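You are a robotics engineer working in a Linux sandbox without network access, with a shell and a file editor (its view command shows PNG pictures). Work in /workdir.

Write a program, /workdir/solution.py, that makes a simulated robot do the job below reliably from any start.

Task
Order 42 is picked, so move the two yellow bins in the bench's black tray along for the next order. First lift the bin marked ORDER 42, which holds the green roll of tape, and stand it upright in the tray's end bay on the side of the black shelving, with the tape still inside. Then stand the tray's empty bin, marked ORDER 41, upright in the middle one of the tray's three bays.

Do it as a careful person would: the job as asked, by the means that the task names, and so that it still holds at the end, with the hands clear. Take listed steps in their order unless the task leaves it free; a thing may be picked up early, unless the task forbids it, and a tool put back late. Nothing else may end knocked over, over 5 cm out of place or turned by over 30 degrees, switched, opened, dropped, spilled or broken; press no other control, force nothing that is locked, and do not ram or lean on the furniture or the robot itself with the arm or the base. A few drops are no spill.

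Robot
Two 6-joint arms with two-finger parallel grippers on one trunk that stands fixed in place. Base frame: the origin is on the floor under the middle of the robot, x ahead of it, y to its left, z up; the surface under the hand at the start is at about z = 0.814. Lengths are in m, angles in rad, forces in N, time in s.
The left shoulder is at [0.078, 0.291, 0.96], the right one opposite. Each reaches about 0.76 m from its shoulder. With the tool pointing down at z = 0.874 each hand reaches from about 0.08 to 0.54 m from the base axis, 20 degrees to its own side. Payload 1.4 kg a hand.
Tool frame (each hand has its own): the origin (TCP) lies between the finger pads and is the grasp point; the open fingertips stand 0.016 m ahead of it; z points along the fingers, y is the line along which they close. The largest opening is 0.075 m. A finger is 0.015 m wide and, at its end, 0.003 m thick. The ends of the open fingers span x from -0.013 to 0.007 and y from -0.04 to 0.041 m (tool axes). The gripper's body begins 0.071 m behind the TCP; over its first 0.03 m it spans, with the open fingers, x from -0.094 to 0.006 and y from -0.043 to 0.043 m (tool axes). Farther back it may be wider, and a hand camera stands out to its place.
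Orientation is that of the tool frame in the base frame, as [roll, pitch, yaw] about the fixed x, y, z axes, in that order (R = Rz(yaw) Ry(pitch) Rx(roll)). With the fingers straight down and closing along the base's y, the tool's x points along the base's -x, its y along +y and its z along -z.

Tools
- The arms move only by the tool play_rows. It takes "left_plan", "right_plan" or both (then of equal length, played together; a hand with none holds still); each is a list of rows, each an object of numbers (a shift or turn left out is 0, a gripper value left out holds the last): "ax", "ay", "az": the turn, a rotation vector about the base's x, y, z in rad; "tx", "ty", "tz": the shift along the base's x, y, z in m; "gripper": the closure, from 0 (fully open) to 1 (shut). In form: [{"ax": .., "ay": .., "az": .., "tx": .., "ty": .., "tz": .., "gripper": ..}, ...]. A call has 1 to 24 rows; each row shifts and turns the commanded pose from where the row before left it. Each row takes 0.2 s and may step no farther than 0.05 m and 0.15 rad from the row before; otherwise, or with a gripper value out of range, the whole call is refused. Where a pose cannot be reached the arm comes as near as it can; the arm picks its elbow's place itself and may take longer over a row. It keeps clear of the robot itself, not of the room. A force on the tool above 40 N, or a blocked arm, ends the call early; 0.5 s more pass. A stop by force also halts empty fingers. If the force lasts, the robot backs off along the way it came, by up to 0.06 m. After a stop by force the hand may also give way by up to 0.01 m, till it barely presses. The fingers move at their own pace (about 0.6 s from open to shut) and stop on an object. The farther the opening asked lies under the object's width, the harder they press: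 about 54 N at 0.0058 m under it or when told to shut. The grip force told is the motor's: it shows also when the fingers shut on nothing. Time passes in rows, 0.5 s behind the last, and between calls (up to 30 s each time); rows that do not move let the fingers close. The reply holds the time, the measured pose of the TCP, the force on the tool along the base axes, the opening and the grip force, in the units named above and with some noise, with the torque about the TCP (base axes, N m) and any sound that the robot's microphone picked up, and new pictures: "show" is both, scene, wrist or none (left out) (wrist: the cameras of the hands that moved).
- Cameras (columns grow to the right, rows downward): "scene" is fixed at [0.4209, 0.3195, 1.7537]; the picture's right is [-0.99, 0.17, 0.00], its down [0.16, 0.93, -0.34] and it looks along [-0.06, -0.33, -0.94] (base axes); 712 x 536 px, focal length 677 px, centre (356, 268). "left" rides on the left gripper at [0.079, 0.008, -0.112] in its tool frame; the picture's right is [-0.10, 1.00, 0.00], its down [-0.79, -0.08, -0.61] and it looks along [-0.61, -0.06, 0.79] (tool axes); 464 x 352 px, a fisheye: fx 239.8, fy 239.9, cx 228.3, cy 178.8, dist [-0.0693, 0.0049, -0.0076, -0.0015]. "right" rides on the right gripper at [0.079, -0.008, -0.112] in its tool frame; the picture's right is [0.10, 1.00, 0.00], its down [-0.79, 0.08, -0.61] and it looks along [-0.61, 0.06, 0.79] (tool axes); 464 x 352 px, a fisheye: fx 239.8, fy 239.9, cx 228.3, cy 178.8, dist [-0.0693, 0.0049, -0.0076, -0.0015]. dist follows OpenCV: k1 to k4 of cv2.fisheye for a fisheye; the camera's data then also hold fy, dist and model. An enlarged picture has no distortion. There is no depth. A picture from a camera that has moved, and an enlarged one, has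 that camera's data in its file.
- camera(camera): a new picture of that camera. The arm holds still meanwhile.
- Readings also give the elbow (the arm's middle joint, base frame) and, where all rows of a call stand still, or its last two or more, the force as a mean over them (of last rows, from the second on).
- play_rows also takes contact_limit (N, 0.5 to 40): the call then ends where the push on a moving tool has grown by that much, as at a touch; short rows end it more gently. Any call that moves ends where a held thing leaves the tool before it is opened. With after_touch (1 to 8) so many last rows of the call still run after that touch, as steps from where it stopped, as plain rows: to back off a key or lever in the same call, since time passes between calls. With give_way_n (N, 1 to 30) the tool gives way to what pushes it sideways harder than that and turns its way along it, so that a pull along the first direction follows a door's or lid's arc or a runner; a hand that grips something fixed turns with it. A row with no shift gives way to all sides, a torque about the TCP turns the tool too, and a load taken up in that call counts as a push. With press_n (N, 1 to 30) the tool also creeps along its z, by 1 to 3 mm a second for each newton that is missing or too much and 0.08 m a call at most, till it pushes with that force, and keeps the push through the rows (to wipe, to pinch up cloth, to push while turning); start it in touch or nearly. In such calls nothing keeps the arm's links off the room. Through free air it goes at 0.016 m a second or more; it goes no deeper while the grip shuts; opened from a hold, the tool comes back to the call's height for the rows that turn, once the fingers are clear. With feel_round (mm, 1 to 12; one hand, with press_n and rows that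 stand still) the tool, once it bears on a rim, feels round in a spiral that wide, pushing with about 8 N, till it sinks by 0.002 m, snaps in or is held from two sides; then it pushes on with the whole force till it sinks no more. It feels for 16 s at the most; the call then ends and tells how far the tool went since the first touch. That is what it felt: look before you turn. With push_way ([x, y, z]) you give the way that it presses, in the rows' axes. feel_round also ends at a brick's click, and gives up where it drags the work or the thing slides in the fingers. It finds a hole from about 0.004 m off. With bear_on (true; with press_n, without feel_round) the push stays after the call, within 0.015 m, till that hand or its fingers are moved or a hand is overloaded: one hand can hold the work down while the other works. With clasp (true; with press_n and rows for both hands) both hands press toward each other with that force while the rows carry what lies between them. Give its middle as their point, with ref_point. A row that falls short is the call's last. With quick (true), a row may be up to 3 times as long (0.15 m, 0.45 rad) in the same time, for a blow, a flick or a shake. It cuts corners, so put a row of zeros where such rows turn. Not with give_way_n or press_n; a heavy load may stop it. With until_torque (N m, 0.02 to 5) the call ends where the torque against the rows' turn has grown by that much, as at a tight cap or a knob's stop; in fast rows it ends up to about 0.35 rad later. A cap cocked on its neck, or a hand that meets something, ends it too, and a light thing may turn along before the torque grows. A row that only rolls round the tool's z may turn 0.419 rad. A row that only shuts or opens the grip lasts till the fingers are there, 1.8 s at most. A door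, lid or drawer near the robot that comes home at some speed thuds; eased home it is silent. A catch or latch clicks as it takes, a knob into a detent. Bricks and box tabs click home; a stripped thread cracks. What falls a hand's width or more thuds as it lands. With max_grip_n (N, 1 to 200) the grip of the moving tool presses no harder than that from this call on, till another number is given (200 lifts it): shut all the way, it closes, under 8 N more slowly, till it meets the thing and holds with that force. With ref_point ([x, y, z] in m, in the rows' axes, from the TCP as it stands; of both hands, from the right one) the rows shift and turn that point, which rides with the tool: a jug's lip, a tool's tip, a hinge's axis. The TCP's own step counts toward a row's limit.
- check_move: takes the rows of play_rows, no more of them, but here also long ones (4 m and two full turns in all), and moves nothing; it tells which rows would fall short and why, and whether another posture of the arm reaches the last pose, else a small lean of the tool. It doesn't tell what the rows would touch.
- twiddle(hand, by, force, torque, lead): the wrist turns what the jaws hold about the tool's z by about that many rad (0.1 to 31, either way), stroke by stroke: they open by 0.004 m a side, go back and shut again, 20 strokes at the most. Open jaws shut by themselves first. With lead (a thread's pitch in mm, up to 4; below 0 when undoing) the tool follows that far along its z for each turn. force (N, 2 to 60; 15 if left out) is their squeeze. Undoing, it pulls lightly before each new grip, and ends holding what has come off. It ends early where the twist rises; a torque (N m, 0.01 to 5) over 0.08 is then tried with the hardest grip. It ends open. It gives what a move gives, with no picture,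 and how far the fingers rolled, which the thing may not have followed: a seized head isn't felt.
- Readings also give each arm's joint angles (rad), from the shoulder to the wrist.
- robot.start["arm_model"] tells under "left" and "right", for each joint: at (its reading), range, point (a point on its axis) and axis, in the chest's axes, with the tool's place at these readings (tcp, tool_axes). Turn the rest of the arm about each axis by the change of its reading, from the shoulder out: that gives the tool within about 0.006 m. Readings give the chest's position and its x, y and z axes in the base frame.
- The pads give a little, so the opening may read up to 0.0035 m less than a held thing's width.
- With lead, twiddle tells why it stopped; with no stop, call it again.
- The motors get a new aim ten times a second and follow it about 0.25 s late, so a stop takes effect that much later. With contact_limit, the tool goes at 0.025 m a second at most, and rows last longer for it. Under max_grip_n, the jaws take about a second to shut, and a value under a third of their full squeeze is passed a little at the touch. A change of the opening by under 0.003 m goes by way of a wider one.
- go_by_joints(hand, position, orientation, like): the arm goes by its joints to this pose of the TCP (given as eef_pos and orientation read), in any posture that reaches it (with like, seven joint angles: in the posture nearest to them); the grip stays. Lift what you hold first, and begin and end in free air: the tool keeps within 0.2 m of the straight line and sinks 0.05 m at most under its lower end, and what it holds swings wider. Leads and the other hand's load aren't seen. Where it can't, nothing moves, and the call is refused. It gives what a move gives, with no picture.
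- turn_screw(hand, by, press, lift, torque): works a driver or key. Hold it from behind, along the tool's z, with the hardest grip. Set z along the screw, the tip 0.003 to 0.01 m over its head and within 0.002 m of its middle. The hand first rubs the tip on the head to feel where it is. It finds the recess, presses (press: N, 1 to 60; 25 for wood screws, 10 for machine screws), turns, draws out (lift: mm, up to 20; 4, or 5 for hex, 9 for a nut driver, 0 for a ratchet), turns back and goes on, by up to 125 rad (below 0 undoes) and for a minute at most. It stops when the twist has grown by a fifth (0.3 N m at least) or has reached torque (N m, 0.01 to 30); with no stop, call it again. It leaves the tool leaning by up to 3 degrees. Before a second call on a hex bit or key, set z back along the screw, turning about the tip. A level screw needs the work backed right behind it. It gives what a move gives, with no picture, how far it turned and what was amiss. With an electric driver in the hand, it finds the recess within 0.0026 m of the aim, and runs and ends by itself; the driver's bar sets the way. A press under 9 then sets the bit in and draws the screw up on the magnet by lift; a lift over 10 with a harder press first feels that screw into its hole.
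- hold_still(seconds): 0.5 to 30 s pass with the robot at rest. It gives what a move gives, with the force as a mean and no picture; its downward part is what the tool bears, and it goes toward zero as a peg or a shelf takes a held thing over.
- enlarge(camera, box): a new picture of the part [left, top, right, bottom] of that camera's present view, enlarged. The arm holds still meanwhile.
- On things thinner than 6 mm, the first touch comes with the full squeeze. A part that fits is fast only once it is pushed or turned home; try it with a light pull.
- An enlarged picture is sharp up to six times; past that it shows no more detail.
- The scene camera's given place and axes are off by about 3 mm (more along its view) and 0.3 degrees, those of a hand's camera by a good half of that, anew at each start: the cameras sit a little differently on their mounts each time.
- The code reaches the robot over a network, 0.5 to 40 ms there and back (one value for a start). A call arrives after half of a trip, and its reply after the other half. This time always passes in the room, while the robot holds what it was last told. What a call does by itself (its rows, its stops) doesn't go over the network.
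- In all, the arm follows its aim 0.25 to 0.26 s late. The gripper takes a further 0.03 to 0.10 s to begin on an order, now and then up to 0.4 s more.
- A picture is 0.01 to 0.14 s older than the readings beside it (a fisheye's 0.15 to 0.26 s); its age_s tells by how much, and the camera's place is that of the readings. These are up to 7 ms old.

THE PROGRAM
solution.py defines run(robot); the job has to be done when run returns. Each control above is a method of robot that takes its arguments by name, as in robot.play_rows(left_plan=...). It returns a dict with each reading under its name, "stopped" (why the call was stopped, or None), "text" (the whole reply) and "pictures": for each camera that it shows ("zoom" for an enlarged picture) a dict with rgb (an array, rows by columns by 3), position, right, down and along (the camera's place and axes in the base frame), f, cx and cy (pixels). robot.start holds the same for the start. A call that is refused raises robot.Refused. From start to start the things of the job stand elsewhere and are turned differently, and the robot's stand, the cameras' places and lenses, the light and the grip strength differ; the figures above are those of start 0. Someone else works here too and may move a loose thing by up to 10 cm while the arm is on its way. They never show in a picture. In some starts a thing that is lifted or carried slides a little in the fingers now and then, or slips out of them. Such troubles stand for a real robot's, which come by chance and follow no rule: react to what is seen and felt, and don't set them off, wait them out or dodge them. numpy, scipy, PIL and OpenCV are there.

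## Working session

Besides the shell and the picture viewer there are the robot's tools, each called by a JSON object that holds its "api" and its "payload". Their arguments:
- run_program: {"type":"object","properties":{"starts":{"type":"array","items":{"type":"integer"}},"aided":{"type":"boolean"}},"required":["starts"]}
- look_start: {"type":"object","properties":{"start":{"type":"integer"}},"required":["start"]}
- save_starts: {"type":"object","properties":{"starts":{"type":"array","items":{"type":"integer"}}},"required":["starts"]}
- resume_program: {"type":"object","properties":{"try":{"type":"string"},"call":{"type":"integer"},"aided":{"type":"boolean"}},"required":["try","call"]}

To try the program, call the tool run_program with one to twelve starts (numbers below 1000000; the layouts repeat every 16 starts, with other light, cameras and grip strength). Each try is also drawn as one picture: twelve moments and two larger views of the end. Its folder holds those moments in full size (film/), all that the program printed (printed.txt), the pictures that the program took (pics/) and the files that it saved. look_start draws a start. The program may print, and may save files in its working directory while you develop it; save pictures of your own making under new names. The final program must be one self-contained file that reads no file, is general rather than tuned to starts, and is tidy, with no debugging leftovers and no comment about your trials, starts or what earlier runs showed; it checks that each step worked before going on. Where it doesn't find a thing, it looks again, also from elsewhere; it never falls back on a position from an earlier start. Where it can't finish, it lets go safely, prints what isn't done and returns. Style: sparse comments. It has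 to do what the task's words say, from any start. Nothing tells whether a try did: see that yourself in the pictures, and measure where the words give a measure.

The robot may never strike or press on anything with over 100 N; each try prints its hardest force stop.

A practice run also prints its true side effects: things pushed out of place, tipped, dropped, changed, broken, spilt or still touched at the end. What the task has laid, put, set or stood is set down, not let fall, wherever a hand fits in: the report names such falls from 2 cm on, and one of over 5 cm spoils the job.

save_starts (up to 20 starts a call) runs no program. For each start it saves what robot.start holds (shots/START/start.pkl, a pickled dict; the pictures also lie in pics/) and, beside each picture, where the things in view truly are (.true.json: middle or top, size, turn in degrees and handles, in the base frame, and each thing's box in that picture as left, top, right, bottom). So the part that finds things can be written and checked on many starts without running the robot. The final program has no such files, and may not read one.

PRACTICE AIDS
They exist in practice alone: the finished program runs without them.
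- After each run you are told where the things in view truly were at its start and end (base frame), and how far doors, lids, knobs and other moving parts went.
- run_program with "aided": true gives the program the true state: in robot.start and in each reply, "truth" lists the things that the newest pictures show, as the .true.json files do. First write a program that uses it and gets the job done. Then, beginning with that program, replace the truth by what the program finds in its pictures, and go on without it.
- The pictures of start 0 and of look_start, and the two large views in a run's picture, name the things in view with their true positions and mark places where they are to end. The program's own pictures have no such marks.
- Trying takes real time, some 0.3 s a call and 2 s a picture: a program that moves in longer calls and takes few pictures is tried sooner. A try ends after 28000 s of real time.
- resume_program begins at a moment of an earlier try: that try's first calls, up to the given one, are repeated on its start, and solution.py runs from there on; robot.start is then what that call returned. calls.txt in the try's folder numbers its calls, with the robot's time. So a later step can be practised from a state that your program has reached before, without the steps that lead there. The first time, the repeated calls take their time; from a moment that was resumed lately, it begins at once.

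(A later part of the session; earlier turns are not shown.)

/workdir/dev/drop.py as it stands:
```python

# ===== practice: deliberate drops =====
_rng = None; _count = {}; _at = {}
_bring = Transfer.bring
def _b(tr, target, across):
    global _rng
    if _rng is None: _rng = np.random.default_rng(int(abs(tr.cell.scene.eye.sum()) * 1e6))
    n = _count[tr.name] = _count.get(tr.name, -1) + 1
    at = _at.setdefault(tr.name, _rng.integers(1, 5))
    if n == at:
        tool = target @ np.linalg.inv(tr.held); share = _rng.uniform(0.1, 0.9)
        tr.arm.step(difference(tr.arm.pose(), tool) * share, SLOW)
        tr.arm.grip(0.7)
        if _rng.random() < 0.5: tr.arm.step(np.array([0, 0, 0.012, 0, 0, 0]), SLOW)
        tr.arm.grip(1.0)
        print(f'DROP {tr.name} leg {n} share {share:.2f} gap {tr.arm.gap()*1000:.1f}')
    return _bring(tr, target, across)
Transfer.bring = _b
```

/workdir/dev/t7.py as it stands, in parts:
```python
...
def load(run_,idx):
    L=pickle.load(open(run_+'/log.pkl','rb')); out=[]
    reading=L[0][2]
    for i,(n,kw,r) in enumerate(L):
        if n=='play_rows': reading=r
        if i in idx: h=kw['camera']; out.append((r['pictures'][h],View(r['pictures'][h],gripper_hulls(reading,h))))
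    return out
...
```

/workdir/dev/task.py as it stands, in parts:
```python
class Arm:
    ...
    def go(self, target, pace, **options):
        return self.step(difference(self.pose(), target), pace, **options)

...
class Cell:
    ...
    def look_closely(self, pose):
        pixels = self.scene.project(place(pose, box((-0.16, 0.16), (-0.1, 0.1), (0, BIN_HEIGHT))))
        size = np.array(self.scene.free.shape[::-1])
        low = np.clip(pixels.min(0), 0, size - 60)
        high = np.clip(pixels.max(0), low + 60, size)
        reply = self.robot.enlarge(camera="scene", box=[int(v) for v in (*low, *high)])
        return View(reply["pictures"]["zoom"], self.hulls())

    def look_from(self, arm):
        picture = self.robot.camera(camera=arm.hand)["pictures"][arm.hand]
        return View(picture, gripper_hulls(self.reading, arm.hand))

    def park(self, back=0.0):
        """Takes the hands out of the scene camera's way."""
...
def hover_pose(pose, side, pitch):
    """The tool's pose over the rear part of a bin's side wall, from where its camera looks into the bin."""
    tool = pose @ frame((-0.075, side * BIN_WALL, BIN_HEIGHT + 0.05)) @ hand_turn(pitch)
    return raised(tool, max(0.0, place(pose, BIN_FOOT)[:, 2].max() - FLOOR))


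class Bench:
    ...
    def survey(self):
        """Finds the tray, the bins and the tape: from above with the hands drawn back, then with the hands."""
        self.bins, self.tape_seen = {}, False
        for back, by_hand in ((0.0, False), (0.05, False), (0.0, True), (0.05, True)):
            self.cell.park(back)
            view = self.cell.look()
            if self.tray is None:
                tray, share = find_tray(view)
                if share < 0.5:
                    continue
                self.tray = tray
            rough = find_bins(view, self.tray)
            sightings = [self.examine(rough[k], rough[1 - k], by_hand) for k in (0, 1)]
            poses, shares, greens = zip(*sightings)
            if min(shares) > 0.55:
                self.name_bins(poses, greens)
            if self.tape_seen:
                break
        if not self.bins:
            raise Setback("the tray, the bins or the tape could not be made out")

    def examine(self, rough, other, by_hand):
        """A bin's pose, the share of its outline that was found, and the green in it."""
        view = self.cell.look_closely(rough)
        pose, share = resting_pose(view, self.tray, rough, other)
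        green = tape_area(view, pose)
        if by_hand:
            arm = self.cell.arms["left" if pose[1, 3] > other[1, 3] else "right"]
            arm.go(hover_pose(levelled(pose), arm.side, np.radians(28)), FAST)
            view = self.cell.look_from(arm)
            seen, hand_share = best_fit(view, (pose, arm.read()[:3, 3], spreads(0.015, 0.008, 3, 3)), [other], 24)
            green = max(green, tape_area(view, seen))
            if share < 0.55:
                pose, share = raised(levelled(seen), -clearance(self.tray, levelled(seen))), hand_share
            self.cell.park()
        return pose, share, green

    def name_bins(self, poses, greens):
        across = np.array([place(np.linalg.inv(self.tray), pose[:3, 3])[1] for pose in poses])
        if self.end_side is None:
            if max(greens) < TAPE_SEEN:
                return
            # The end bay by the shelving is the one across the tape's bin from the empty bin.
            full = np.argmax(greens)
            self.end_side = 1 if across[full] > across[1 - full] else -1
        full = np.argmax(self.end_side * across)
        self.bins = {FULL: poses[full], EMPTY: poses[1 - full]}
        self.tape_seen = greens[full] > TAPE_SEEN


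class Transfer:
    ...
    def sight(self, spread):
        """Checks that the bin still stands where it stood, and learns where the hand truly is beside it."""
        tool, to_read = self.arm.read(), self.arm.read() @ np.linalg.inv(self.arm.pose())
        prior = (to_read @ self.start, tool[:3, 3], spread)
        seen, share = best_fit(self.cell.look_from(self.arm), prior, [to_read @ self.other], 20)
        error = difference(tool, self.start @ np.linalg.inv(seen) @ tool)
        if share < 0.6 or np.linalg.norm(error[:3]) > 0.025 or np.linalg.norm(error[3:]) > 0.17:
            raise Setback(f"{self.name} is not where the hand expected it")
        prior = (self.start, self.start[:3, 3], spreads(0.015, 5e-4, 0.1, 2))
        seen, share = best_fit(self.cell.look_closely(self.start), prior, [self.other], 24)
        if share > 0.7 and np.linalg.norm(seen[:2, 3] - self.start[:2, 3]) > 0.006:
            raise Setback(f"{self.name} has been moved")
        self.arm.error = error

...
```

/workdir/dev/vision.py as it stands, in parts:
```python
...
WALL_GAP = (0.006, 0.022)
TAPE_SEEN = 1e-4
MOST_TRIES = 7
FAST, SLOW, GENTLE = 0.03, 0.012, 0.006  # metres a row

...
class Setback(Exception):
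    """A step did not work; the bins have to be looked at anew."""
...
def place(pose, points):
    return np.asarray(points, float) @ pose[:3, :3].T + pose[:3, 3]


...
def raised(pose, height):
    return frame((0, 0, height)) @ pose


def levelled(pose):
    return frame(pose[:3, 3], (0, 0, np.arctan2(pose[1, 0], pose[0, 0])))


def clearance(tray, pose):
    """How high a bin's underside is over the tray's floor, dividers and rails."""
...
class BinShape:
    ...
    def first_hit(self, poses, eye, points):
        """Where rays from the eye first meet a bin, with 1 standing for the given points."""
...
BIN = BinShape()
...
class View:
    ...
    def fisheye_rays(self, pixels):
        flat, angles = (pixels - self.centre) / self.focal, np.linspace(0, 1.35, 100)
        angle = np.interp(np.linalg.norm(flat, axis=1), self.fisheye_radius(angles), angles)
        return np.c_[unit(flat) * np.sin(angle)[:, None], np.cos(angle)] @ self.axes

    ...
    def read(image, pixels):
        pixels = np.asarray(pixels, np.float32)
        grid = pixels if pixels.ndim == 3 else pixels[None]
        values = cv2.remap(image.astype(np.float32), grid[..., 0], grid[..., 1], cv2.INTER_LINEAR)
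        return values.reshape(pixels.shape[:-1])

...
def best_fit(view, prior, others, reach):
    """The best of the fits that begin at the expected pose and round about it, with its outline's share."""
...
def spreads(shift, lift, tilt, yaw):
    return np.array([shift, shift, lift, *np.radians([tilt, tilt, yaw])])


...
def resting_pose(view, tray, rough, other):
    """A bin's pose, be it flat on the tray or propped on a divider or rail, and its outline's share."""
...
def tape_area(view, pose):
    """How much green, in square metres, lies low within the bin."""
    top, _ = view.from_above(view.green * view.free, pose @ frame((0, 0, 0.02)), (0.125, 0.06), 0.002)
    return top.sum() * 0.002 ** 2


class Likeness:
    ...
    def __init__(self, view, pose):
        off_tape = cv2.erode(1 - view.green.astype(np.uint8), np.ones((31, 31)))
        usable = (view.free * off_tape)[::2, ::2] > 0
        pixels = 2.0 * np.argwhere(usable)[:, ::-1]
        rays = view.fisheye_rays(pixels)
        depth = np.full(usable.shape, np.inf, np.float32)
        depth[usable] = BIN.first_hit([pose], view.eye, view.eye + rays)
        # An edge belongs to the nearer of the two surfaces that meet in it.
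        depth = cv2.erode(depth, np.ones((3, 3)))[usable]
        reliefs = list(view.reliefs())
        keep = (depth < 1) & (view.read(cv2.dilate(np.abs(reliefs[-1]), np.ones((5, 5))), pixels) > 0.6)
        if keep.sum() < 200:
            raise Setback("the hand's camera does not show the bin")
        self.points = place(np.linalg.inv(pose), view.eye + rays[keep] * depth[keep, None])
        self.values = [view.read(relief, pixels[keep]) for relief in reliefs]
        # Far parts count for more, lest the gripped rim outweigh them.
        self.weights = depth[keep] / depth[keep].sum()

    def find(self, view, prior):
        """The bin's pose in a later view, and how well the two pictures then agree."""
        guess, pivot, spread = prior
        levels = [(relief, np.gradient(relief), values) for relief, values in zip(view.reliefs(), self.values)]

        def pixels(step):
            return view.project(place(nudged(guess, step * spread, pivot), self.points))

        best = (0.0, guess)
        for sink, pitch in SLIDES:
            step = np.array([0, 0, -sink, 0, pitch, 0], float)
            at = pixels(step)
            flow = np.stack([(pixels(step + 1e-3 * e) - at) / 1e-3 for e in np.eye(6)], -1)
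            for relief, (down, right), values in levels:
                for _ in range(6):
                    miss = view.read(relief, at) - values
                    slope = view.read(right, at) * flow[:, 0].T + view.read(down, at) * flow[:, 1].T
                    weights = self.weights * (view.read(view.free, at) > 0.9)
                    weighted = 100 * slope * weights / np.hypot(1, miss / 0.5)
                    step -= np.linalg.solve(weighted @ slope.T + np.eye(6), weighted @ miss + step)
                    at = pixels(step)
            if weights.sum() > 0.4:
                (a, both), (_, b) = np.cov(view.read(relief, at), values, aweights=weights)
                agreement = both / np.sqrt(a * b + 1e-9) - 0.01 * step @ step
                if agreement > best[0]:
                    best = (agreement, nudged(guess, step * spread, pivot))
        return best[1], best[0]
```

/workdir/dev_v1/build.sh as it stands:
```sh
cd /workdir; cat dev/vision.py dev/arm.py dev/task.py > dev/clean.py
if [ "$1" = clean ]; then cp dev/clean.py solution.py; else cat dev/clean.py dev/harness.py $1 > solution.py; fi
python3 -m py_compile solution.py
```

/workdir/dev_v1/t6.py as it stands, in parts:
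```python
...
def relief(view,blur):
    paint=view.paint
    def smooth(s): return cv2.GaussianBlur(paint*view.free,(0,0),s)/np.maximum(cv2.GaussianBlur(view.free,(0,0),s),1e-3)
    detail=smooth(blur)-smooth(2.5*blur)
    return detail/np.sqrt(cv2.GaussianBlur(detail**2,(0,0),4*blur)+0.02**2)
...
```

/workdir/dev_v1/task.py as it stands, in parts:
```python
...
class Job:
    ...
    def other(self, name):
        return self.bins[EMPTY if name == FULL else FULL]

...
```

```bash
cd /workdir && cut -c1-230 runs/012_start43/trace.txt | tail -22; echo; cut -c1-230 runs/012_start45/trace.txt | head -24; python3 - <<'EOF'
import pickle
L=pickle.load(open('runs/012_start45/log.pkl','rb'))
for i,(n,kw,r) in enumerate(L):
    t=[t for t in r.get('truth') or [] if 'tape' in t['name']]
    if t and i<80: print(i,n,t[0]['centre'],end='; ')
EOF
```

```text
track  #50 t=55 est [538 -63 912] y-0.1 t0.3 f34 TRUE d[8 1 7] y0 t1 f26 err[6 2 6 | 1.8 -0.0 1.0] lag[8 5 20 | 2.3 -3.3 0.2] gap10.1 grasp[-7 -64 101 | 3.9 -29.8 -0.1] L0.83 0.99
track  #53 t=58 est [ 538 -105  911] y0.3 t0.4 f33 TRUE d[8 2 6] y0 t1 f26 err[7 2 6 | 2.0 -0.1 1.1] lag[8 4 19 | 2.1 -3.3 0.2] gap10.1 grasp[-7 -64 101 | 4.0 -29.6 -0.1] L0.82 0.99
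set_down#56 t=62 est [ 543 -103  882] y0.4 t0.8 f3 TRUE d[7 2 5] y0 t0 f0 err[7 2 6 | 2.0 -0.1 1.1] lag[3 1 -1 | -0.1 -0.3 0.0] gap10.1 F[-5.0, -1.5, -0.3]
hand green 0.0 cm2
hand green 16.0 cm2
survey #79 t=91 est [ 544 -105  878] y0.4 t0.1 f0 TRUE d[8 0 1] y0 t0 f0 in bay frame [7 2 0 | 0.1 -0.0 0.2] True 1.00 0.90 1.00 0.94 0.98 1.00 0.99 1.00 0.90 1.00 0.92 0.99 1.00 0.99 1.00 0.90 0.99 1.00 0.93 0.96
survey #79 t=91 est [546 236 878] y0.7 t0.0 f0 TRUE d[9 3 1] y0 t0 f0 in bay frame [9 174 0 | -0.0 0.0 0.5] True 1.00 0.90 1.00 0.94 0.98 1.00 0.99 1.00 0.90 1.00 0.92 0.99 1.00 0.99 1.00 0.90 0.99 1.00 0.93 0.96
sight  #82 t=94 est [546 236 878] y0.7 t0.0 f0 TRUE d[9 3 1] y0 t0 f0 err[10 -0 1 | -1.2 0.1 1.5] lag[1 1 -2 | -0.0 0.3 -0.1] gap75.3  0.98 0.93
sight  #86 t=99 est [546 236 878] y0.7 t0.0 f0 TRUE d[9 3 1] y0 t0 f0 err[11 -0 1 | -1.2 0.3 1.4] lag[0 1 -7 | 0.3 0.6 0.0] gap75.3  0.99 0.90
take   #89 t=102 est [546 236 878] y0.7 t0.0 f0 TRUE d[8 0 0] y0 t0 f0 err[11 -0 1 | -1.2 0.3 1.4] lag[-1 2 -6 | 0.9 0.5 -0.1] gap10.5 grasp[-8 64 102 | -0.6 -22.0 0.2] 0.99 0.90
track  #95 t=108 est [543 240 915] y0.2 t2.2 f33 TRUE d[7 0 8] y0 t4 f24 err[10 2 6 | -2.4 -0.1 1.0] lag[5 -3 16 | -1.1 -2.7 0.3] gap10.1 grasp[-9 64 102 | -3.5 -21.9 0.4] L0.92 0.97
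track  #101 t=114 est [542 234 911] y0.2 t0.3 f32 TRUE d[7 1 8] y0 t2 f23 err[9 0 7 | -2.3 -0.2 1.0] lag[5 -1 2 | -0.5 -1.1 0.2] gap10.1 grasp[-9 64 102 | -3.6 -22.0 0.4] L0.93 1.00
track  #105 t=117 est [541 199 907] y0.3 t2.1 f27 TRUE d[7 3 7] y0 t2 f19 err[9 4 8 | -0.4 -0.3 1.2] lag[6 -5 6 | -0.8 -1.2 0.3] gap10.1 grasp[-9 64 102 | -3.6 -21.9 0.4] L0.91 0.98
track  #108 t=120 est [540 149 909] y0.2 t0.3 f31 TRUE d[7 2 7] y0 t1 f22 err[10 4 7 | -0.6 -0.2 1.0] lag[6 -5 6 | -1.3 -1.4 0.4] gap10.1 grasp[-9 64 102 | -3.6 -21.9 0.3] L0.86 0.98
track  #111 t=122 est [539 105 909] y0.6 t0.1 f32 TRUE d[7 1 6] y0 t1 f23 err[10 4 7 | -0.6 -0.3 1.2] lag[6 -5 5 | -1.2 -1.5 0.1] gap10.1 grasp[-9 64 102 | -3.6 -21.9 0.3] L0.91 0.97
track  #114 t=125 est [538  62 908] y0.4 t0.2 f31 TRUE d[7 1 6] y0 t1 f23 err[11 3 5 | -0.7 -0.3 1.2] lag[5 -6 6 | -1.0 -1.4 -0.1] gap10.1 grasp[-9 64 102 | -3.7 -21.8 0.3] L0.89 0.88
set_down#117 t=130 est [542  60 883] y0.5 t0.6 f4 TRUE d[7 1 5] y0 t0 f0 err[11 3 5 | -0.7 -0.3 1.2] lag[2 -3 -3 | -0.2 -0.2 -0.2] gap10.1 F[-5.3, 2.9, -0.8]
hand green 0.0 cm2
hand green 16.0 cm2
survey #140 t=159 est [ 544 -105  878] y0.4 t0.1 f0 TRUE d[8 0 1] y0 t0 f0 in bay frame [7 2 0 | 0.1 -0.0 0.2] True 1.00 0.79 1.00 0.95 0.96 0.99 0.98 1.00 0.78 1.00 0.95 0.95 0.99 0.96 1.00 0.79 0.96 1.00 0.97 0.98
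survey #140 t=159 est [543  60 878] y0.4 t0.0 f0 TRUE d[-34  -8   1] y0 t0 f0 in bay frame [6 -2 0 | -0.0 -0.0 0.2] True 1.00 0.79 1.00 0.95 0.96 0.99 0.98 1.00 0.78 1.00 0.95 0.95 0.99 0.96 1.00 0.79 0.96 1.00 0.97 0.98
Done: ORDER 42 stands in the end bay with its tape, and ORDER 41 in the middle bay.

hand green 0.0 cm2
   !! call 19 t=21.5 None ["right hand out of reach, approached as far as the arm can: row 15 (row 15: the arm can't take that pose from this posture; short by 0.006 m and 0.0 rad)"]
hand green 10.8 cm2
survey #21 t=25 est [570  68 878] y0.8 t0.0 f0 TRUE d[-3  2  1] y1 t0 f0 in bay frame [41 172 0 | -0.0 -0.0 0.8] True 1.00 1.00 1.00 1.00 1.00 1.00 1.00 1.00 1.00 1.00 1.00 1.00 1.00 1.00 1.00 1.00 0.98 1.00 1.00 0.98
survey #21 t=25 est [571 235 878] y0.4 t0.0 f0 TRUE d[-3  2  1] y0 t0 f0 in bay frame [42 171 0 | -0.0 -0.0 0.3] True 1.00 1.00 1.00 1.00 1.00 1.00 1.00 1.00 1.00 1.00 1.00 1.00 1.00 1.00 1.00 1.00 0.98 1.00 1.00 0.98
sight  #24 t=30 est [570  68 878] y0.8 t0.0 f0 TRUE d[-3  2  1] y1 t0 f0 err[-1 1 3 | 1.6 -0.2 -2.5] lag[1 1 9 | 0.8 -1.4 0.0] gap75.0  0.93 1.00
sight  #28 t=36 est [570  68 878] y0.8 t0.0 f0 TRUE d[-3  2  1] y1 t0 f0 err[-4 2 -2 | 1.5 0.7 -2.2] lag[2 -2 -1 | 0.1 -0.2 0.6] gap75.0  0.90 1.00
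take   #30 t=38 est [570  68 878] y0.8 t0.0 f0 TRUE d[-3  0 -1] y1 t2 f0 err[-4 2 -2 | 1.5 0.7 -2.2] lag[1 -5 -1 | -0.6 -0.3 0.4] gap10.0 grasp[-40 -61 101 | 0.8 -30.1 0.0] 0.90 1.00
track  #36 t=44 est [550  66 909] y0.1 t2.7 f28 TRUE d[-2  3 -1] y0 t3 f28 err[-3 4 -1 | -0.0 0.4 -2.0] lag[9 8 24 | 3.8 -4.1 -0.3] gap9.9 grasp[-40 -60 102 | 1.5 -30.0 -0.1] L0.86 0.94
track  #41 t=49 est [540  27 903] y0.6 t1.4 f22 TRUE d[-3  2 -1] y1 t1 f23 err[-5 5 -1 | 0.2 0.3 -2.0] lag[11 6 28 | 3.4 -4.6 0.1] gap10.7 grasp[-39 -61 110 | 0.5 -28.5 -0.5] L0.51 0.98
track  #46 t=54 est [545  25 910] y0.1 t0.2 f32 TRUE d[-2  2 -1] y0 t0 f33 err[-4 5 -0 | -0.0 0.3 -1.9] lag[10 6 18 | 2.8 -3.4 -0.4] gap10.7 grasp[-39 -62 110 | 0.4 -28.4 -0.5] L0.59 0.99
track  #50 t=57 est [539 -19 902] y-1.2 t2.2 f20 TRUE d[-2  2 -2] y-1 t3 f20 err[-4 7 0 | -1.2 0.3 -1.9] lag[9 3 28 | 3.2 -4.6 0.1] gap10.7 grasp[-39 -60 114 | 1.1 -29.6 0.5] L0.61 0.99
track  #53 t=60 est [537 -17 911] y0.1 t3.2 f29 TRUE d[-2  5  1] y0 t1 f31 err[-4 7 0 | 2.0 0.7 -1.5] lag[11 5 29 | 3.5 -4.7 0.1] gap10.7 grasp[-39 -60 114 | 1.0 -29.7 0.8] L0.65 0.99
track  #56 t=62 est [532 -59 910] y0.7 t0.5 f32 TRUE d[-2  4 -1] y1 t2 f29 err[-4 7 -0 | 1.5 0.8 -1.5] lag[12 3 28 | 2.8 -5.1 -0.2] gap10.7 grasp[-39 -59 114 | 1.0 -29.6 0.8] L0.61 0.99
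track  #59 t=64 est [ 531 -106  908] y-0.5 t1.8 f29 TRUE d[-1  2 -3] y-1 t3 f30 err[-4 7 -1 | -0.1 0.5 -1.5] lag[11 3 27 | 2.9 -5.1 0.3] gap10.7 grasp[-39 -59 114 | 1.0 -29.8 0.8] L0.65 1.00
track  #62 t=66 est [ 530 -106  910] y-0.2 t0.4 f32 TRUE d[-2  2 -3] y0 t1 f34 err[-4 7 -0 | 0.1 0.5 -1.7] lag[10 4 26 | 3.1 -4.9 0.3] gap10.7 grasp[-39 -59 114 | 1.1 -29.7 0.7] L0.64 0.99
set_down#66 t=73 est [ 537 -102  871] y0.3 t0.7 f-8 TRUE d[-3  2 -6] y0 t0 f0 err[-4 7 -0 | 0.1 0.5 -1.7] lag[2 0 -1 | 0.1 -0.2 -0.2] gap10.8 F[-6.1, -2.1, -0.3]
hand green 0.0 cm2
hand green 11.1 cm2
survey #89 t=99 est [ 538 -101  878] y0.2 t0.1 f0 TRUE d[-2  3  1] y0 t0 f0 in bay frame [9 3 0 | 0.1 0.0 0.1] True 1.00 1.00 0.99 0.99 1.00 0.99 1.00 1.00 1.00 0.99 0.99 1.00 0.99 1.00 1.00 1.00 1.00 0.99 0.99 1.00
survey #89 t=99 est [571 235 878] y0.3 t0.0 f0 TRUE d[-3  2  1] y0 t0 f0 in bay frame [42 171 0 | -0.0 -0.0 0.3] True 1.00 1.00 0.99 0.99 1.00 0.99 1.00 1.00 1.00 0.99 0.99 1.00 0.99 1.00 1.00 1.00 1.00 0.99 0.99 1.00
sight  #92 t=102 est [571 235 878] y0.3 t0.0 f0 TRUE d[-3  2  1] y0 t0 f0 err[1 0 -0 | 1.0 0.3 -1.3] lag[0 2 0 | -0.4 0.7 -0.3] gap75.3  1.00 1.00
sight  #96 t=107 est [571 235 878] y0.3 t0.0 f0 TRUE d[-3  2  1] y0 t0 f0 err[2 1 -0 | 0.9 0.1 -1.3] lag[0 1 -7 | 0.3 0.6 0.3] gap75.3  1.00 1.00
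take   #99 t=110 est [571 235 878] y0.3 t0.0 f0 TRUE d[-3  0  0] y0 t0 f0 err[2 1 -0 | 0.9 0.1 -1.3] lag[-1 1 -6 | 1.0 0.7 0.2] gap10.3 grasp[-8 66 102 | -0.8 -22.1 0.3] 1.00 1.00
0 start [0.559, 0.066, 0.827]; 1 play_rows [0.559, 0.066, 0.827]; 15 play_rows [0.559, 0.066, 0.827]; 16 camera [0.559, 0.066, 0.827]; 19 play_rows [0.559, 0.066, 0.827]; 20 camera [0.559, 0.066, 0.827]; 22 play_rows [0.559, 0.066, 0.827]; 23 camera [0.559, 0.066, 0.827]; 24 enlarge [0.559, 0.066, 0.827]; 25 play_rows [0.559, 0.066, 0.827]; 26 play_rows [0.559, 0.066, 0.827]; 27 camera [0.559, 0.066, 0.827]; 28 enlarge [0.559, 0.066, 0.827]; 29 play_rows [0.56, 0.066, 0.829]; 30 camera [0.56, 0.066, 0.829]; 31 play_rows [0.545, 0.057, 0.835]; 32 play_rows [0.526, 0.05, 0.84]; 33 play_rows [0.535, 0.057, 0.86]; 34 play_rows [0.539, 0.06, 0.86]; 35 camera [0.539, 0.06, 0.86]; 36 enlarge [0.539, 0.06, 0.86]; 37 play_rows [0.535, 0.051, 0.856]; 38 play_rows [0.531, 0.045, 0.849]; 39 play_rows [0.53, 0.044, 0.854]; 40 camera [0.53, 0.044, 0.854]; 41 enlarge [0.53, 0.044, 0.854]; 42 play_rows [0.535, 0.044, 0.873]; 43 play_rows [0.535, 0.042, 0.864]; 44 play_rows [0.534, 0.041, 0.861]; 45 camera [0.534, 0.041, 0.861]; 46 enlarge [0.534, 0.041, 0.861]; 47 play_rows [0.528, 0.0, 0.847]; 48 play_rows [0.526, -0.004, 0.854]; 49 camera [0.525, -0.004, 0.854]; 50 enlarge [0.525, -0.004, 0.854]; 51 play_rows [0.525, -0.004, 0.86]; 52 camera [0.525, -0.004, 0.86]; 53 enlarge [0.525, -0.004, 0.86]; 54 play_rows [0.519, -0.047, 0.86]; 55 camera [0.519, -0.047, 0.86]; 56 enlarge [0.519, -0.047, 0.86]; 57 play_rows [0.519, -0.092, 0.86]; 58 camera [0.519, -0.092, 0.86]; 59 enlarge [0.519, -0.092, 0.86]; 60 play_rows [0.518, -0.091, 0.862]; 61 camera [0.518, -0.091, 0.862]; 62 enlarge [0.518, -0.091, 0.862]; 63 play_rows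 [0.517, -0.091, 0.836]; 64 play_rows [0.524, -0.089, 0.828]; 65 play_rows [0.527, -0.086, 0.827]; 66 enlarge [0.527, -0.086, 0.827]; 67 play_rows [0.527, -0.086, 0.827]; 68 play_rows [0.527, -0.086, 0.827]; 69 play_rows [0.527, -0.086, 0.827]; 70 play_rows [0.527, -0.086, 0.827]; 71 camera [0.527, -0.086, 0.827]; 72 enlarge [0.527, -0.086, 0.827]; 73 enlarge [0.527, -0.086, 0.827]; 74 play_rows [0.527, -0.086, 0.827]; 
```

View /workdir/runs/012_start43/film.png

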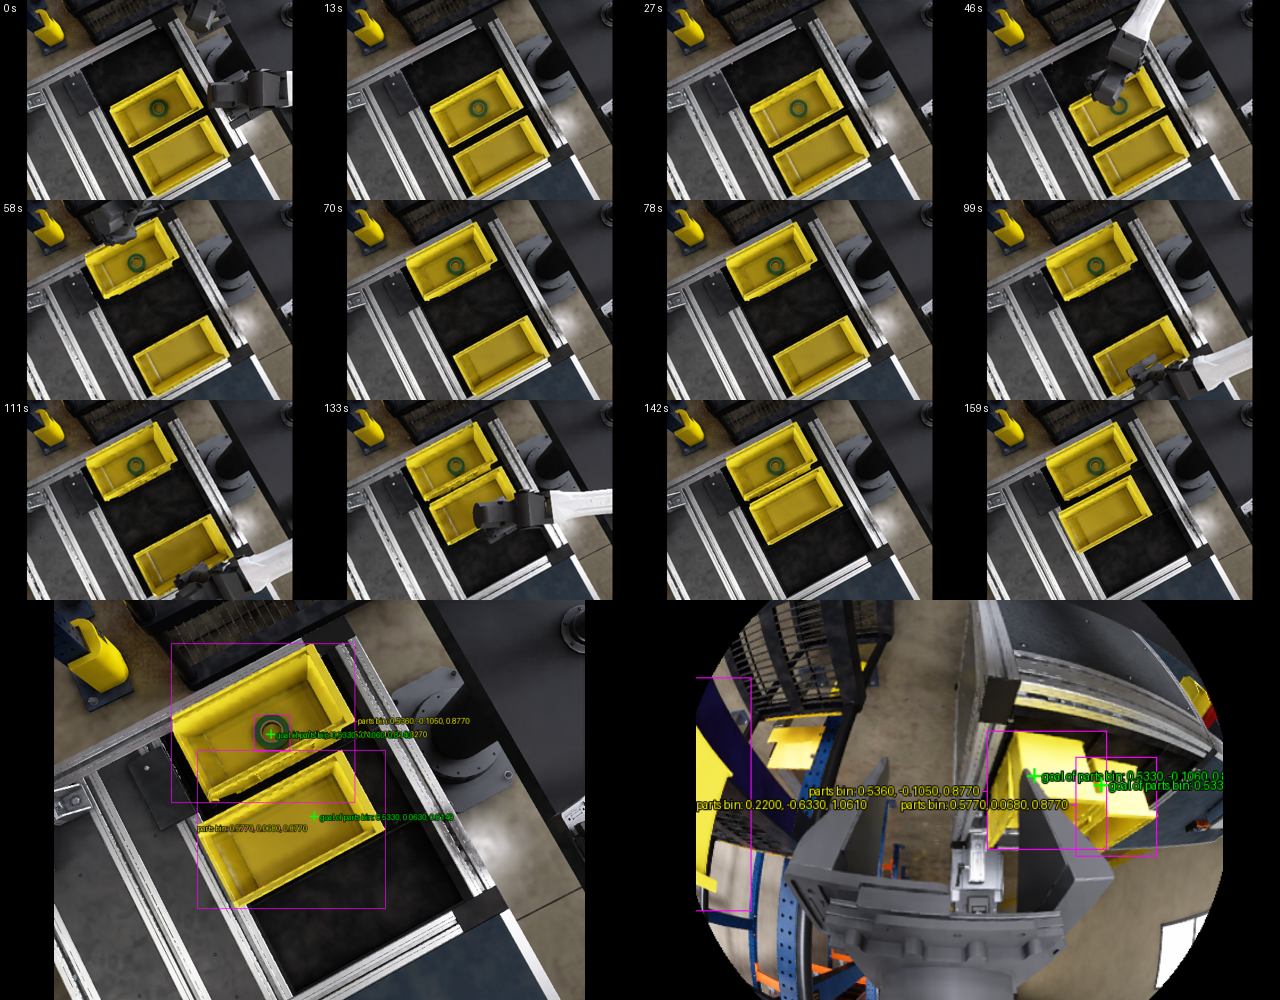

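```bash
cd /workdir && cat > dev/t19.py <<'EOF'
import sys,pickle,numpy as np
L=pickle.load(open(sys.argv[1]+'/log.pkl','rb')); a,b=int(sys.argv[2]),int(sys.argv[3])
for i,(n,kw,r) in enumerate(L):
    if a<=i<=b and n=='play_rows':
        T=[t for t in r.get('truth') or [] if t['name']=='parts bin' and t['centre'][2]<1]
        h='left' if 'left_plan' in kw else 'right'; rows=kw[h+'_plan']
        s=np.array([sum(x.get(k,0) for x in rows) for k in ('tx','ty','tz')])
        print(i,r['time'],h,len(rows),(s*1000).round(),(np.array(r[h+'_eef_pos'])*1000).round(),round(r[h+'_finger_gap']*1000),' | '.join(f"{(np.array(t['centre'])*1000).round()} t{t['tilt']} f{(t['foot_top_z'][0]-.814)*1000:.0f}" for t in sorted(T,key=lambda t:t['centre'][1])))
EOF
python3 dev/t19.py runs/012_start43 115 140; echo; python3 dev/t19.py runs/012_start45 28 48; echo;  python3 dev/t19.py runs/010_start0 10 33;  python3 dev/t19.py runs/010_start0 44 72
```

```text
115 128.3 left 8 [  0.   0. -31.] [522. 121. 915.] 10 [ 536. -105.  877.] t0 f0 | [535.  59. 877.] t0 f0
116 129.7 left 4 [ 0.  0. -4.] [522. 121. 915.] 10 [ 536. -105.  877.] t0 f0 | [535.  59. 878.] t0 f0
118 131.2 left 2 [0. 0. 0.] [522. 121. 915.] 45 [ 536. -105.  877.] t0 f0 | [535.  59. 877.] t0 f0
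119 133.4 left 8 [-42.   4.  83.] [481. 122. 988.] 45 [ 536. -105.  877.] t0 f0 | [535.  59. 877.] t0 f0
120 134.5 left 2 [0. 0. 0.] [481. 122. 988.] 75 [ 536. -105.  877.] t0 f0 | [535.  59. 877.] t0 f0
121 137.6 left 13 [-261.  159.   44.] [ 222.  280. 1043.] 75 [ 536. -105.  877.] t0 f0 | [535.  59. 877.] t0 f0
125 140.3 left 4 [-50.  25.   0.] [ 171.  306. 1043.] 75 [ 536. -105.  877.] t0 f0 | [535.  59. 877.] t0 f0
126 141.6 right 4 [-50. -25.   0.] [ 172. -306. 1042.] 75 [ 536. -105.  877.] t0 f0 | [535.  59. 877.] t0 f0
130 144.2 left 4 [ 50. -25.   0.] [ 216.  280. 1038.] 75 [ 536. -105.  877.] t0 f0 | [535.  59. 877.] t0 f0
131 145.5 right 4 [50. 25.  0.] [ 216. -280. 1036.] 75 [ 536. -105.  877.] t0 f0 | [535.  59. 877.] t0 f0
134 149.2 left 12 [ 241. -158.  -52.] [459. 123. 991.] 75 [ 536. -105.  877.] t0 f0 | [577.  68. 877.] t0 f0
136 152.2 left 12 [-241.  158.   52.] [ 222.  279. 1041.] 75 [ 536. -105.  877.] t0 f0 | [577.  68. 877.] t0 f0
138 155.7 right 12 [247. 107. -51.] [ 464. -175.  990.] 75 [ 536. -105.  877.] t0 f0 | [577.  68. 877.] t0 f0
140 158.7 right 12 [-247. -107.   51.] [ 221. -280. 1041.] 75 [ 536. -105.  877.] t0 f0 | [577.  68. 877.] t0 f0

29 38.4 right 2 [0. 0. 0.] [536.   4. 917.] 10 [573.  68. 879.] t2 f0 | [574. 233. 877.] t0 f0
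31 40.4 right 6 [-22.   1.  32.] [520.   0. 926.] 10 [559.  60. 884.] t4 f-1 | [574. 233. 877.] t0 f0
32 41.7 right 4 [-5.  3. 18.] [504.  -3. 934.] 10 [542.  55. 889.] t6 f-2 | [574. 233. 877.] t0 f0
33 43.0 right 4 [ 8.  6. 12.] [510.   2. 951.] 10 [549.  61. 910.] t4 f26 | [574. 233. 877.] t0 f0
34 44.4 right 4 [ 4.  2. -2.] [513.   3. 951.] 10 [552.  63. 910.] t3 f28 | [574. 233. 877.] t0 f0
37 46.6 right 6 [ -5. -43.  -2.] [509. -36. 948.] 11 [546.  30. 906.] t3 f21 | [574. 233. 877.] t0 f0
38 48.0 right 4 [-1. -3.  0.] [506. -39. 944.] 11 [543.  25. 899.] t2 f18 | [574. 233. 877.] t0 f0
39 49.3 right 4 [ 1. -0.  4.] [506. -40. 948.] 11 [543.  25. 904.] t1 f23 | [574. 233. 877.] t0 f0
42 51.1 right 4 [ 4. -1.  8.] [511. -41. 967.] 11 [547.  25. 923.] t1 f42 | [574. 233. 877.] t0 f0
43 52.5 right 4 [-0. -0. -8.] [511. -41. 960.] 11 [548.  23. 914.] t0 f36 | [574. 233. 877.] t0 f0
44 53.8 right 4 [-1. -0. -3.] [510. -42. 956.] 11 [547.  23. 911.] t0 f33 | [574. 233. 877.] t0 f0
47 56.1 right 6 [ -5. -43.  -0.] [506. -81. 945.] 11 [543. -18. 897.] t1 f16 | [574. 233. 877.] t0 f0
48 57.4 right 4 [-1. -2.  9.] [504. -84. 954.] 11 [541. -21. 904.] t3 f20 | [574. 233. 877.] t0 f0

10 14.6 right 7 [ 21.  -2. -52.] [444.  -4. 916.] 75 [450.  66. 877.] t0 f0 | [452. 233. 877.] t0 f0
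13 17.2 right 4 [-1. -2. -2.] [442.  -6. 910.] 75 [450.  66. 877.] t0 f0 | [452. 233. 877.] t0 f0
14 18.5 right 4 [ 0. -1.  4.] [442.  -6. 910.] 75 [450.  66. 877.] t0 f0 | [452. 233. 877.] t0 f0
15 19.9 right 4 [ 0. -0.  3.] [442.  -7. 910.] 75 [450.  66. 877.] t0 f0 | [452. 233. 877.] t0 f0
16 21.2 right 2 [0. 0. 0.] [443.  -2. 913.] 10 [450.  67. 879.] t1 f0 | [452. 233. 877.] t0 f0
18 22.8 right 5 [-10.   0.  32.] [429. -14. 928.] 10 [437.  51. 888.] t6 f-2 | [452. 233. 877.] t0 f0
19 24.1 right 4 [ 4.  9. 14.] [433.  -7. 940.] 10 [443.  58. 902.] t5 f17 | [452. 233. 877.] t0 f0
20 25.4 right 4 [0. 4. 4.] [434.  -2. 945.] 10 [444.  64. 909.] t3 f28 | [452. 233. 877.] t0 f0
23 28.4 right 10 [ -8. -84.  -2.] [424. -83. 946.] 10 [433. -15. 914.] t1 f36 | [452. 233. 877.] t0 f0
24 29.8 right 4 [ 2. -3. -3.] [426. -86. 946.] 10 [435. -18. 914.] t1 f35 | [452. 233. 877.] t0 f0
25 31.1 right 4 [ 1. -0. -2.] [426. -86. 946.] 10 [436. -18. 914.] t1 f35 | [452. 233. 877.] t0 f0
28 34.5 right 10 [ -3. -86.  -5.] [ 424. -171.  940.] 10 [ 434. -105.  908.] t1 f29 | [452. 233. 877.] t0 f0
31 37.8 right 8 [  0.   0. -30.] [ 423. -171.  915.] 10 [ 433. -105.  884.] t1 f4 | [452. 233. 877.] t0 f0
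32 39.1 right 4 [  0.   0. -10.] [ 426. -170.  910.] 10 [ 436. -104.  879.] t1 f0 | [452. 233. 877.] t0 f0
44 52.2 left 7 [ 45.  -3. -25.] [421. 298. 966.] 75 [ 436. -105.  877.] t0 f0 | [452. 233. 877.] t0 f0
45 55.1 left 7 [ 19.  -1. -51.] [445. 296. 921.] 75 [ 436. -105.  877.] t0 f0 | [452. 233. 877.] t0 f0
48 57.0 left 4 [-5.  0. -4.] [442. 296. 915.] 75 [ 436. -105.  877.] t0 f0 | [452. 233. 877.] t0 f0
49 58.5 left 2 [0. 0. 0.] [442. 296. 915.] 11 [ 436. -105.  877.] t0 f0 | [452. 232. 878.] t0 f0
51 60.1 left 5 [-9.  0. 32.] [424. 296. 930.] 10 [ 436. -105.  877.] t0 f0 | [432. 236. 887.] t5 f-3
52 61.4 left 4 [ 7. -0. 13.] [430. 297. 943.] 10 [ 436. -105.  877.] t0 f0 | [439. 237. 900.] t5 f15
53 62.8 left 4 [ 2. -1.  3.] [431. 297. 945.] 10 [ 436. -105.  877.] t0 f0 | [440. 236. 903.] t4 f20
56 67.4 left 4 [2. 0. 1.] [435. 296. 950.] 10 [ 436. -105.  877.] t0 f0 | [444. 232. 912.] t1 f33
57 68.8 left 4 [-1.  1. -3.] [435. 297. 950.] 10 [ 436. -105.  877.] t0 f0 | [444. 232. 912.] t1 f33
58 70.1 left 4 [-1. -0. -3.] [434. 297. 950.] 10 [ 436. -105.  877.] t0 f0 | [443. 232. 912.] t1 f34
59 71.4 left 4 [-1.  0. -3.] [434. 297. 949.] 10 [ 436. -105.  877.] t0 f0 | [443. 233. 912.] t1 f33
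62 76.8 left 9 [ -6. -83.  -3.] [426. 217. 944.] 10 [ 436. -105.  877.] t0 f0 | [434. 153. 907.] t1 f27
63 78.1 left 4 [ 2. -2.  2.] [427. 214. 945.] 10 [ 436. -105.  877.] t0 f0 | [436. 151. 908.] t1 f29
66 83.5 left 10 [ -4. -86.   1.] [425. 130. 947.] 10 [ 436. -105.  877.] t0 f0 | [434.  67. 909.] t0 f31
69 88.3 left 8 [  0.   0. -32.] [426. 129. 918.] 10 [ 436. -105.  877.] t0 f0 | [435.  66. 881.] t0 f3
70 89.6 left 4 [ 0.  0. -6.] [427. 127. 915.] 10 [ 436. -105.  877.] t0 f0 | [437.  64. 878.] t0 f0
72 91.2 left 2 [0. 0. 0.] [427. 128. 915.] 45 [ 436. -105.  877.] t0 f0 | [437.  64. 877.] t0 f0
```

```bash
cd /workdir && python3 - <<'EOF'
s=open('dev/vision.py').read()
old=s[s.index("        off_tape = cv2.erode"):s.index("    def find(self, view, prior):")]
new='''        off_tape = cv2.erode(1 - view.green.astype(np.uint8), np.ones((31, 31)))
        usable = (view.free * off_tape)[::2, ::2] > 0
        rays = view.fisheye_rays(2.0 * np.argwhere(usable)[:, ::-1])
        depth = np.full(usable.shape, np.inf, np.float32)
        depth[usable] = BIN.first_hit([pose], view.eye, view.eye + rays)
        # An edge belongs to the nearer of the two surfaces that meet in it.
        depth = cv2.erode(depth, np.ones((3, 3)))[usable]
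        reliefs = list(view.reliefs())
        keep = (depth < 1) & (cv2.dilate(np.abs(reliefs[-1]), np.ones((5, 5)))[::2, ::2][usable] > 0.6)
        if keep.sum() < 200:
            raise Setback("the hand's camera does not show the bin")
        self.points = place(np.linalg.inv(pose), view.eye + rays[keep] * depth[keep, None])
        self.values = [relief[::2, ::2][usable][keep] for relief in reliefs]
        # Far parts count for more, lest the gripped rim outweigh them.
        self.weights = depth[keep] / depth[keep].sum()

'''
s=s.replace(old,new)
open('dev/vision.py','w').write(s)
s=open('dev/task.py').read()
old=s[s.index("    def examine(self, rough"):s.index("    def name_bins")]
new='''    def examine(self, rough, other, by_hand):
        """A bin's pose, the share of its outline that was found, and the green in it."""
        hand_pose, hand_share, green = rough, 0.0, 0.0
        if by_hand:
            arm = self.cell.arms["left" if rough[1, 3] > other[1, 3] else "right"]
            arm.go(hover_pose(raised(rough, 0.005), arm.side, np.radians(28)), FAST)
            view = self.cell.look_from(arm)
            seen, hand_share = best_fit(view, (rough, arm.read()[:3, 3], spreads(0.015, 0.008, 3, 3)), [other], 24)
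            hand_pose, green = raised(levelled(seen), -clearance(self.tray, levelled(seen))), tape_area(view, seen)
            self.cell.park()
        view = self.cell.look_closely(rough)
        pose, share = resting_pose(view, self.tray, rough, other)
        if share < SURE < hand_share:
            return hand_pose, hand_share, green
        return pose, share, max(green, tape_area(view, pose))

'''
s=s.replace(old,new)
s=s.replace("if min(shares) > 0.55:","if min(shares) > SURE:")
open('dev/task.py','w').write(s)
s=open('dev/vision.py').read()
s=s.replace("TAPE_SEEN = 1e-4\n","TAPE_SEEN = 1e-4\nSURE = 0.6  # share of an outline\n")
open('dev/vision.py','w').write(s)
s=open('dev/task.py').read()
s=s.replace("if share < 0.6 or np.linalg.norm(error[:3])","if share < SURE or np.linalg.norm(error[:3])")
open('dev/task.py','w').write(s)
EOF
sh dev/build.sh dev/drop.py && python3 dev/t14.py runs/012_* | tail -9
```

```text
012_start32  r [-1  1  2  0 73|z1 t-2 f3] [-0  1  2  0 82|z0 t-1 f2] [ 1  0  2  0 84|z0 t0 f0] [ 1 -1  3  0 84|z0 t2 f-1] [ 2 -1  3  0 86|z-0 t0 f1] [ 2 -1  3  0 85|z0 t-0 f1]
012_start32  l [-0  0 -2  0 70|z-1 t-1 f1] [-0  0 -2 -0 72|z-2 t-0 f1] [ 1  1 -1  0 67|z-2 t-0 f-0] [ 1  1 -1 -0 65|z-0 t1 f-1] [ 1  0 -1 -0 65|z-0 t1 f0]
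012_start35  r [-1  2  2  1 70|z1 t-2 f3] [-1 -1  3  3 76|z1 t-1 f4] [-1 -2  3  2 77|z0 t-0 f1] [-1 -4  4  5 76|z1 t-1 f3] [-1 -4  4  5 76|z1 t-0 f1] [-1 -3  3  5 74|z-0 t1 f-2] [-1 -4  4  5 71|z-0 t0 f-1]
012_start35  l [-1 14 -2  2 90|z2 t-1 f3] [-2 14 -2  2 94|z1 t-0 f1] [-2 14 -2  2 91|z1 t0 f1] [-3 14 -2  2 88|z1 t0 f0] [-3 14 -2  1 79|z2 t-0 f2] [-2 14 -3  5 84|z3 t-1 f5] [-1 14 -3  5 84|z2 t-0 f3]
012_start43  r [ 0 -0  2  0 80|z2 t-0 f4] [ 0  0  2  0 85|z3 t-0 f2] [-0  0  2  0 85|z1 t-0 f1] [ 0 -0  2  0 84|z1 t-0 f1] [ 0 -0  2  0 84|z0 t-0 f0] [-0  0  2  0 83|z-1 t-0 f-1]
012_start43  l [-0 -0 -3  0 91|z1 t-1 f2] [-1  0 -3  0 93|z0 t-1 f1] [-0  0 -3  0 91|z1 t-1 f2] [-1  0 -3  0 86|z1 t-0 f2] [-1 -0 -3  0 91|z1 t-0 f2] [-0 -0 -3  0 89|z2 t-0 f2]
012_start45  r [-0  1  1  0 87|z-0 t-2 f3] [ 1  9 -0  2 51|z-1 t1 f-2] [ 1  9 -0  2 59|z-2 t1 f-3] [ 1 13  0  0 62|z-2 t-1 f-0] [ 1 13 -0  0 65|z-2 t2 f-4] [ 1 13 -0  0 62|z-3 t-2 f1] [ 1 13 -0  0 66|z-2 t-3 f1] [ 1 13  0  0 65|z-3 t0 f-3]
012_start45  l [-0  0 -3  0 88|z2 t-1 f2] [ 0  0 -3 -0 91|z1 t-1 f2] [-0 -0 -3  0 85|z2 t-1 f3] [ 0 -1 -3  0 89|z1 t-1 f2] [-0 -0 -3  0 88|z1 t1 f-0]
Likeness 50 mean [ 4.43  0.51  0.27 -0.32  0.99  0.79  0.23] sd [4.14 2.09 1.36 0.9  1.9  0.1  0.02] p95 [6.9 3.9 2.6 1.8 4.1] max [7.4 6.1 3.3 2.4 5.4] minA 0.51
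```

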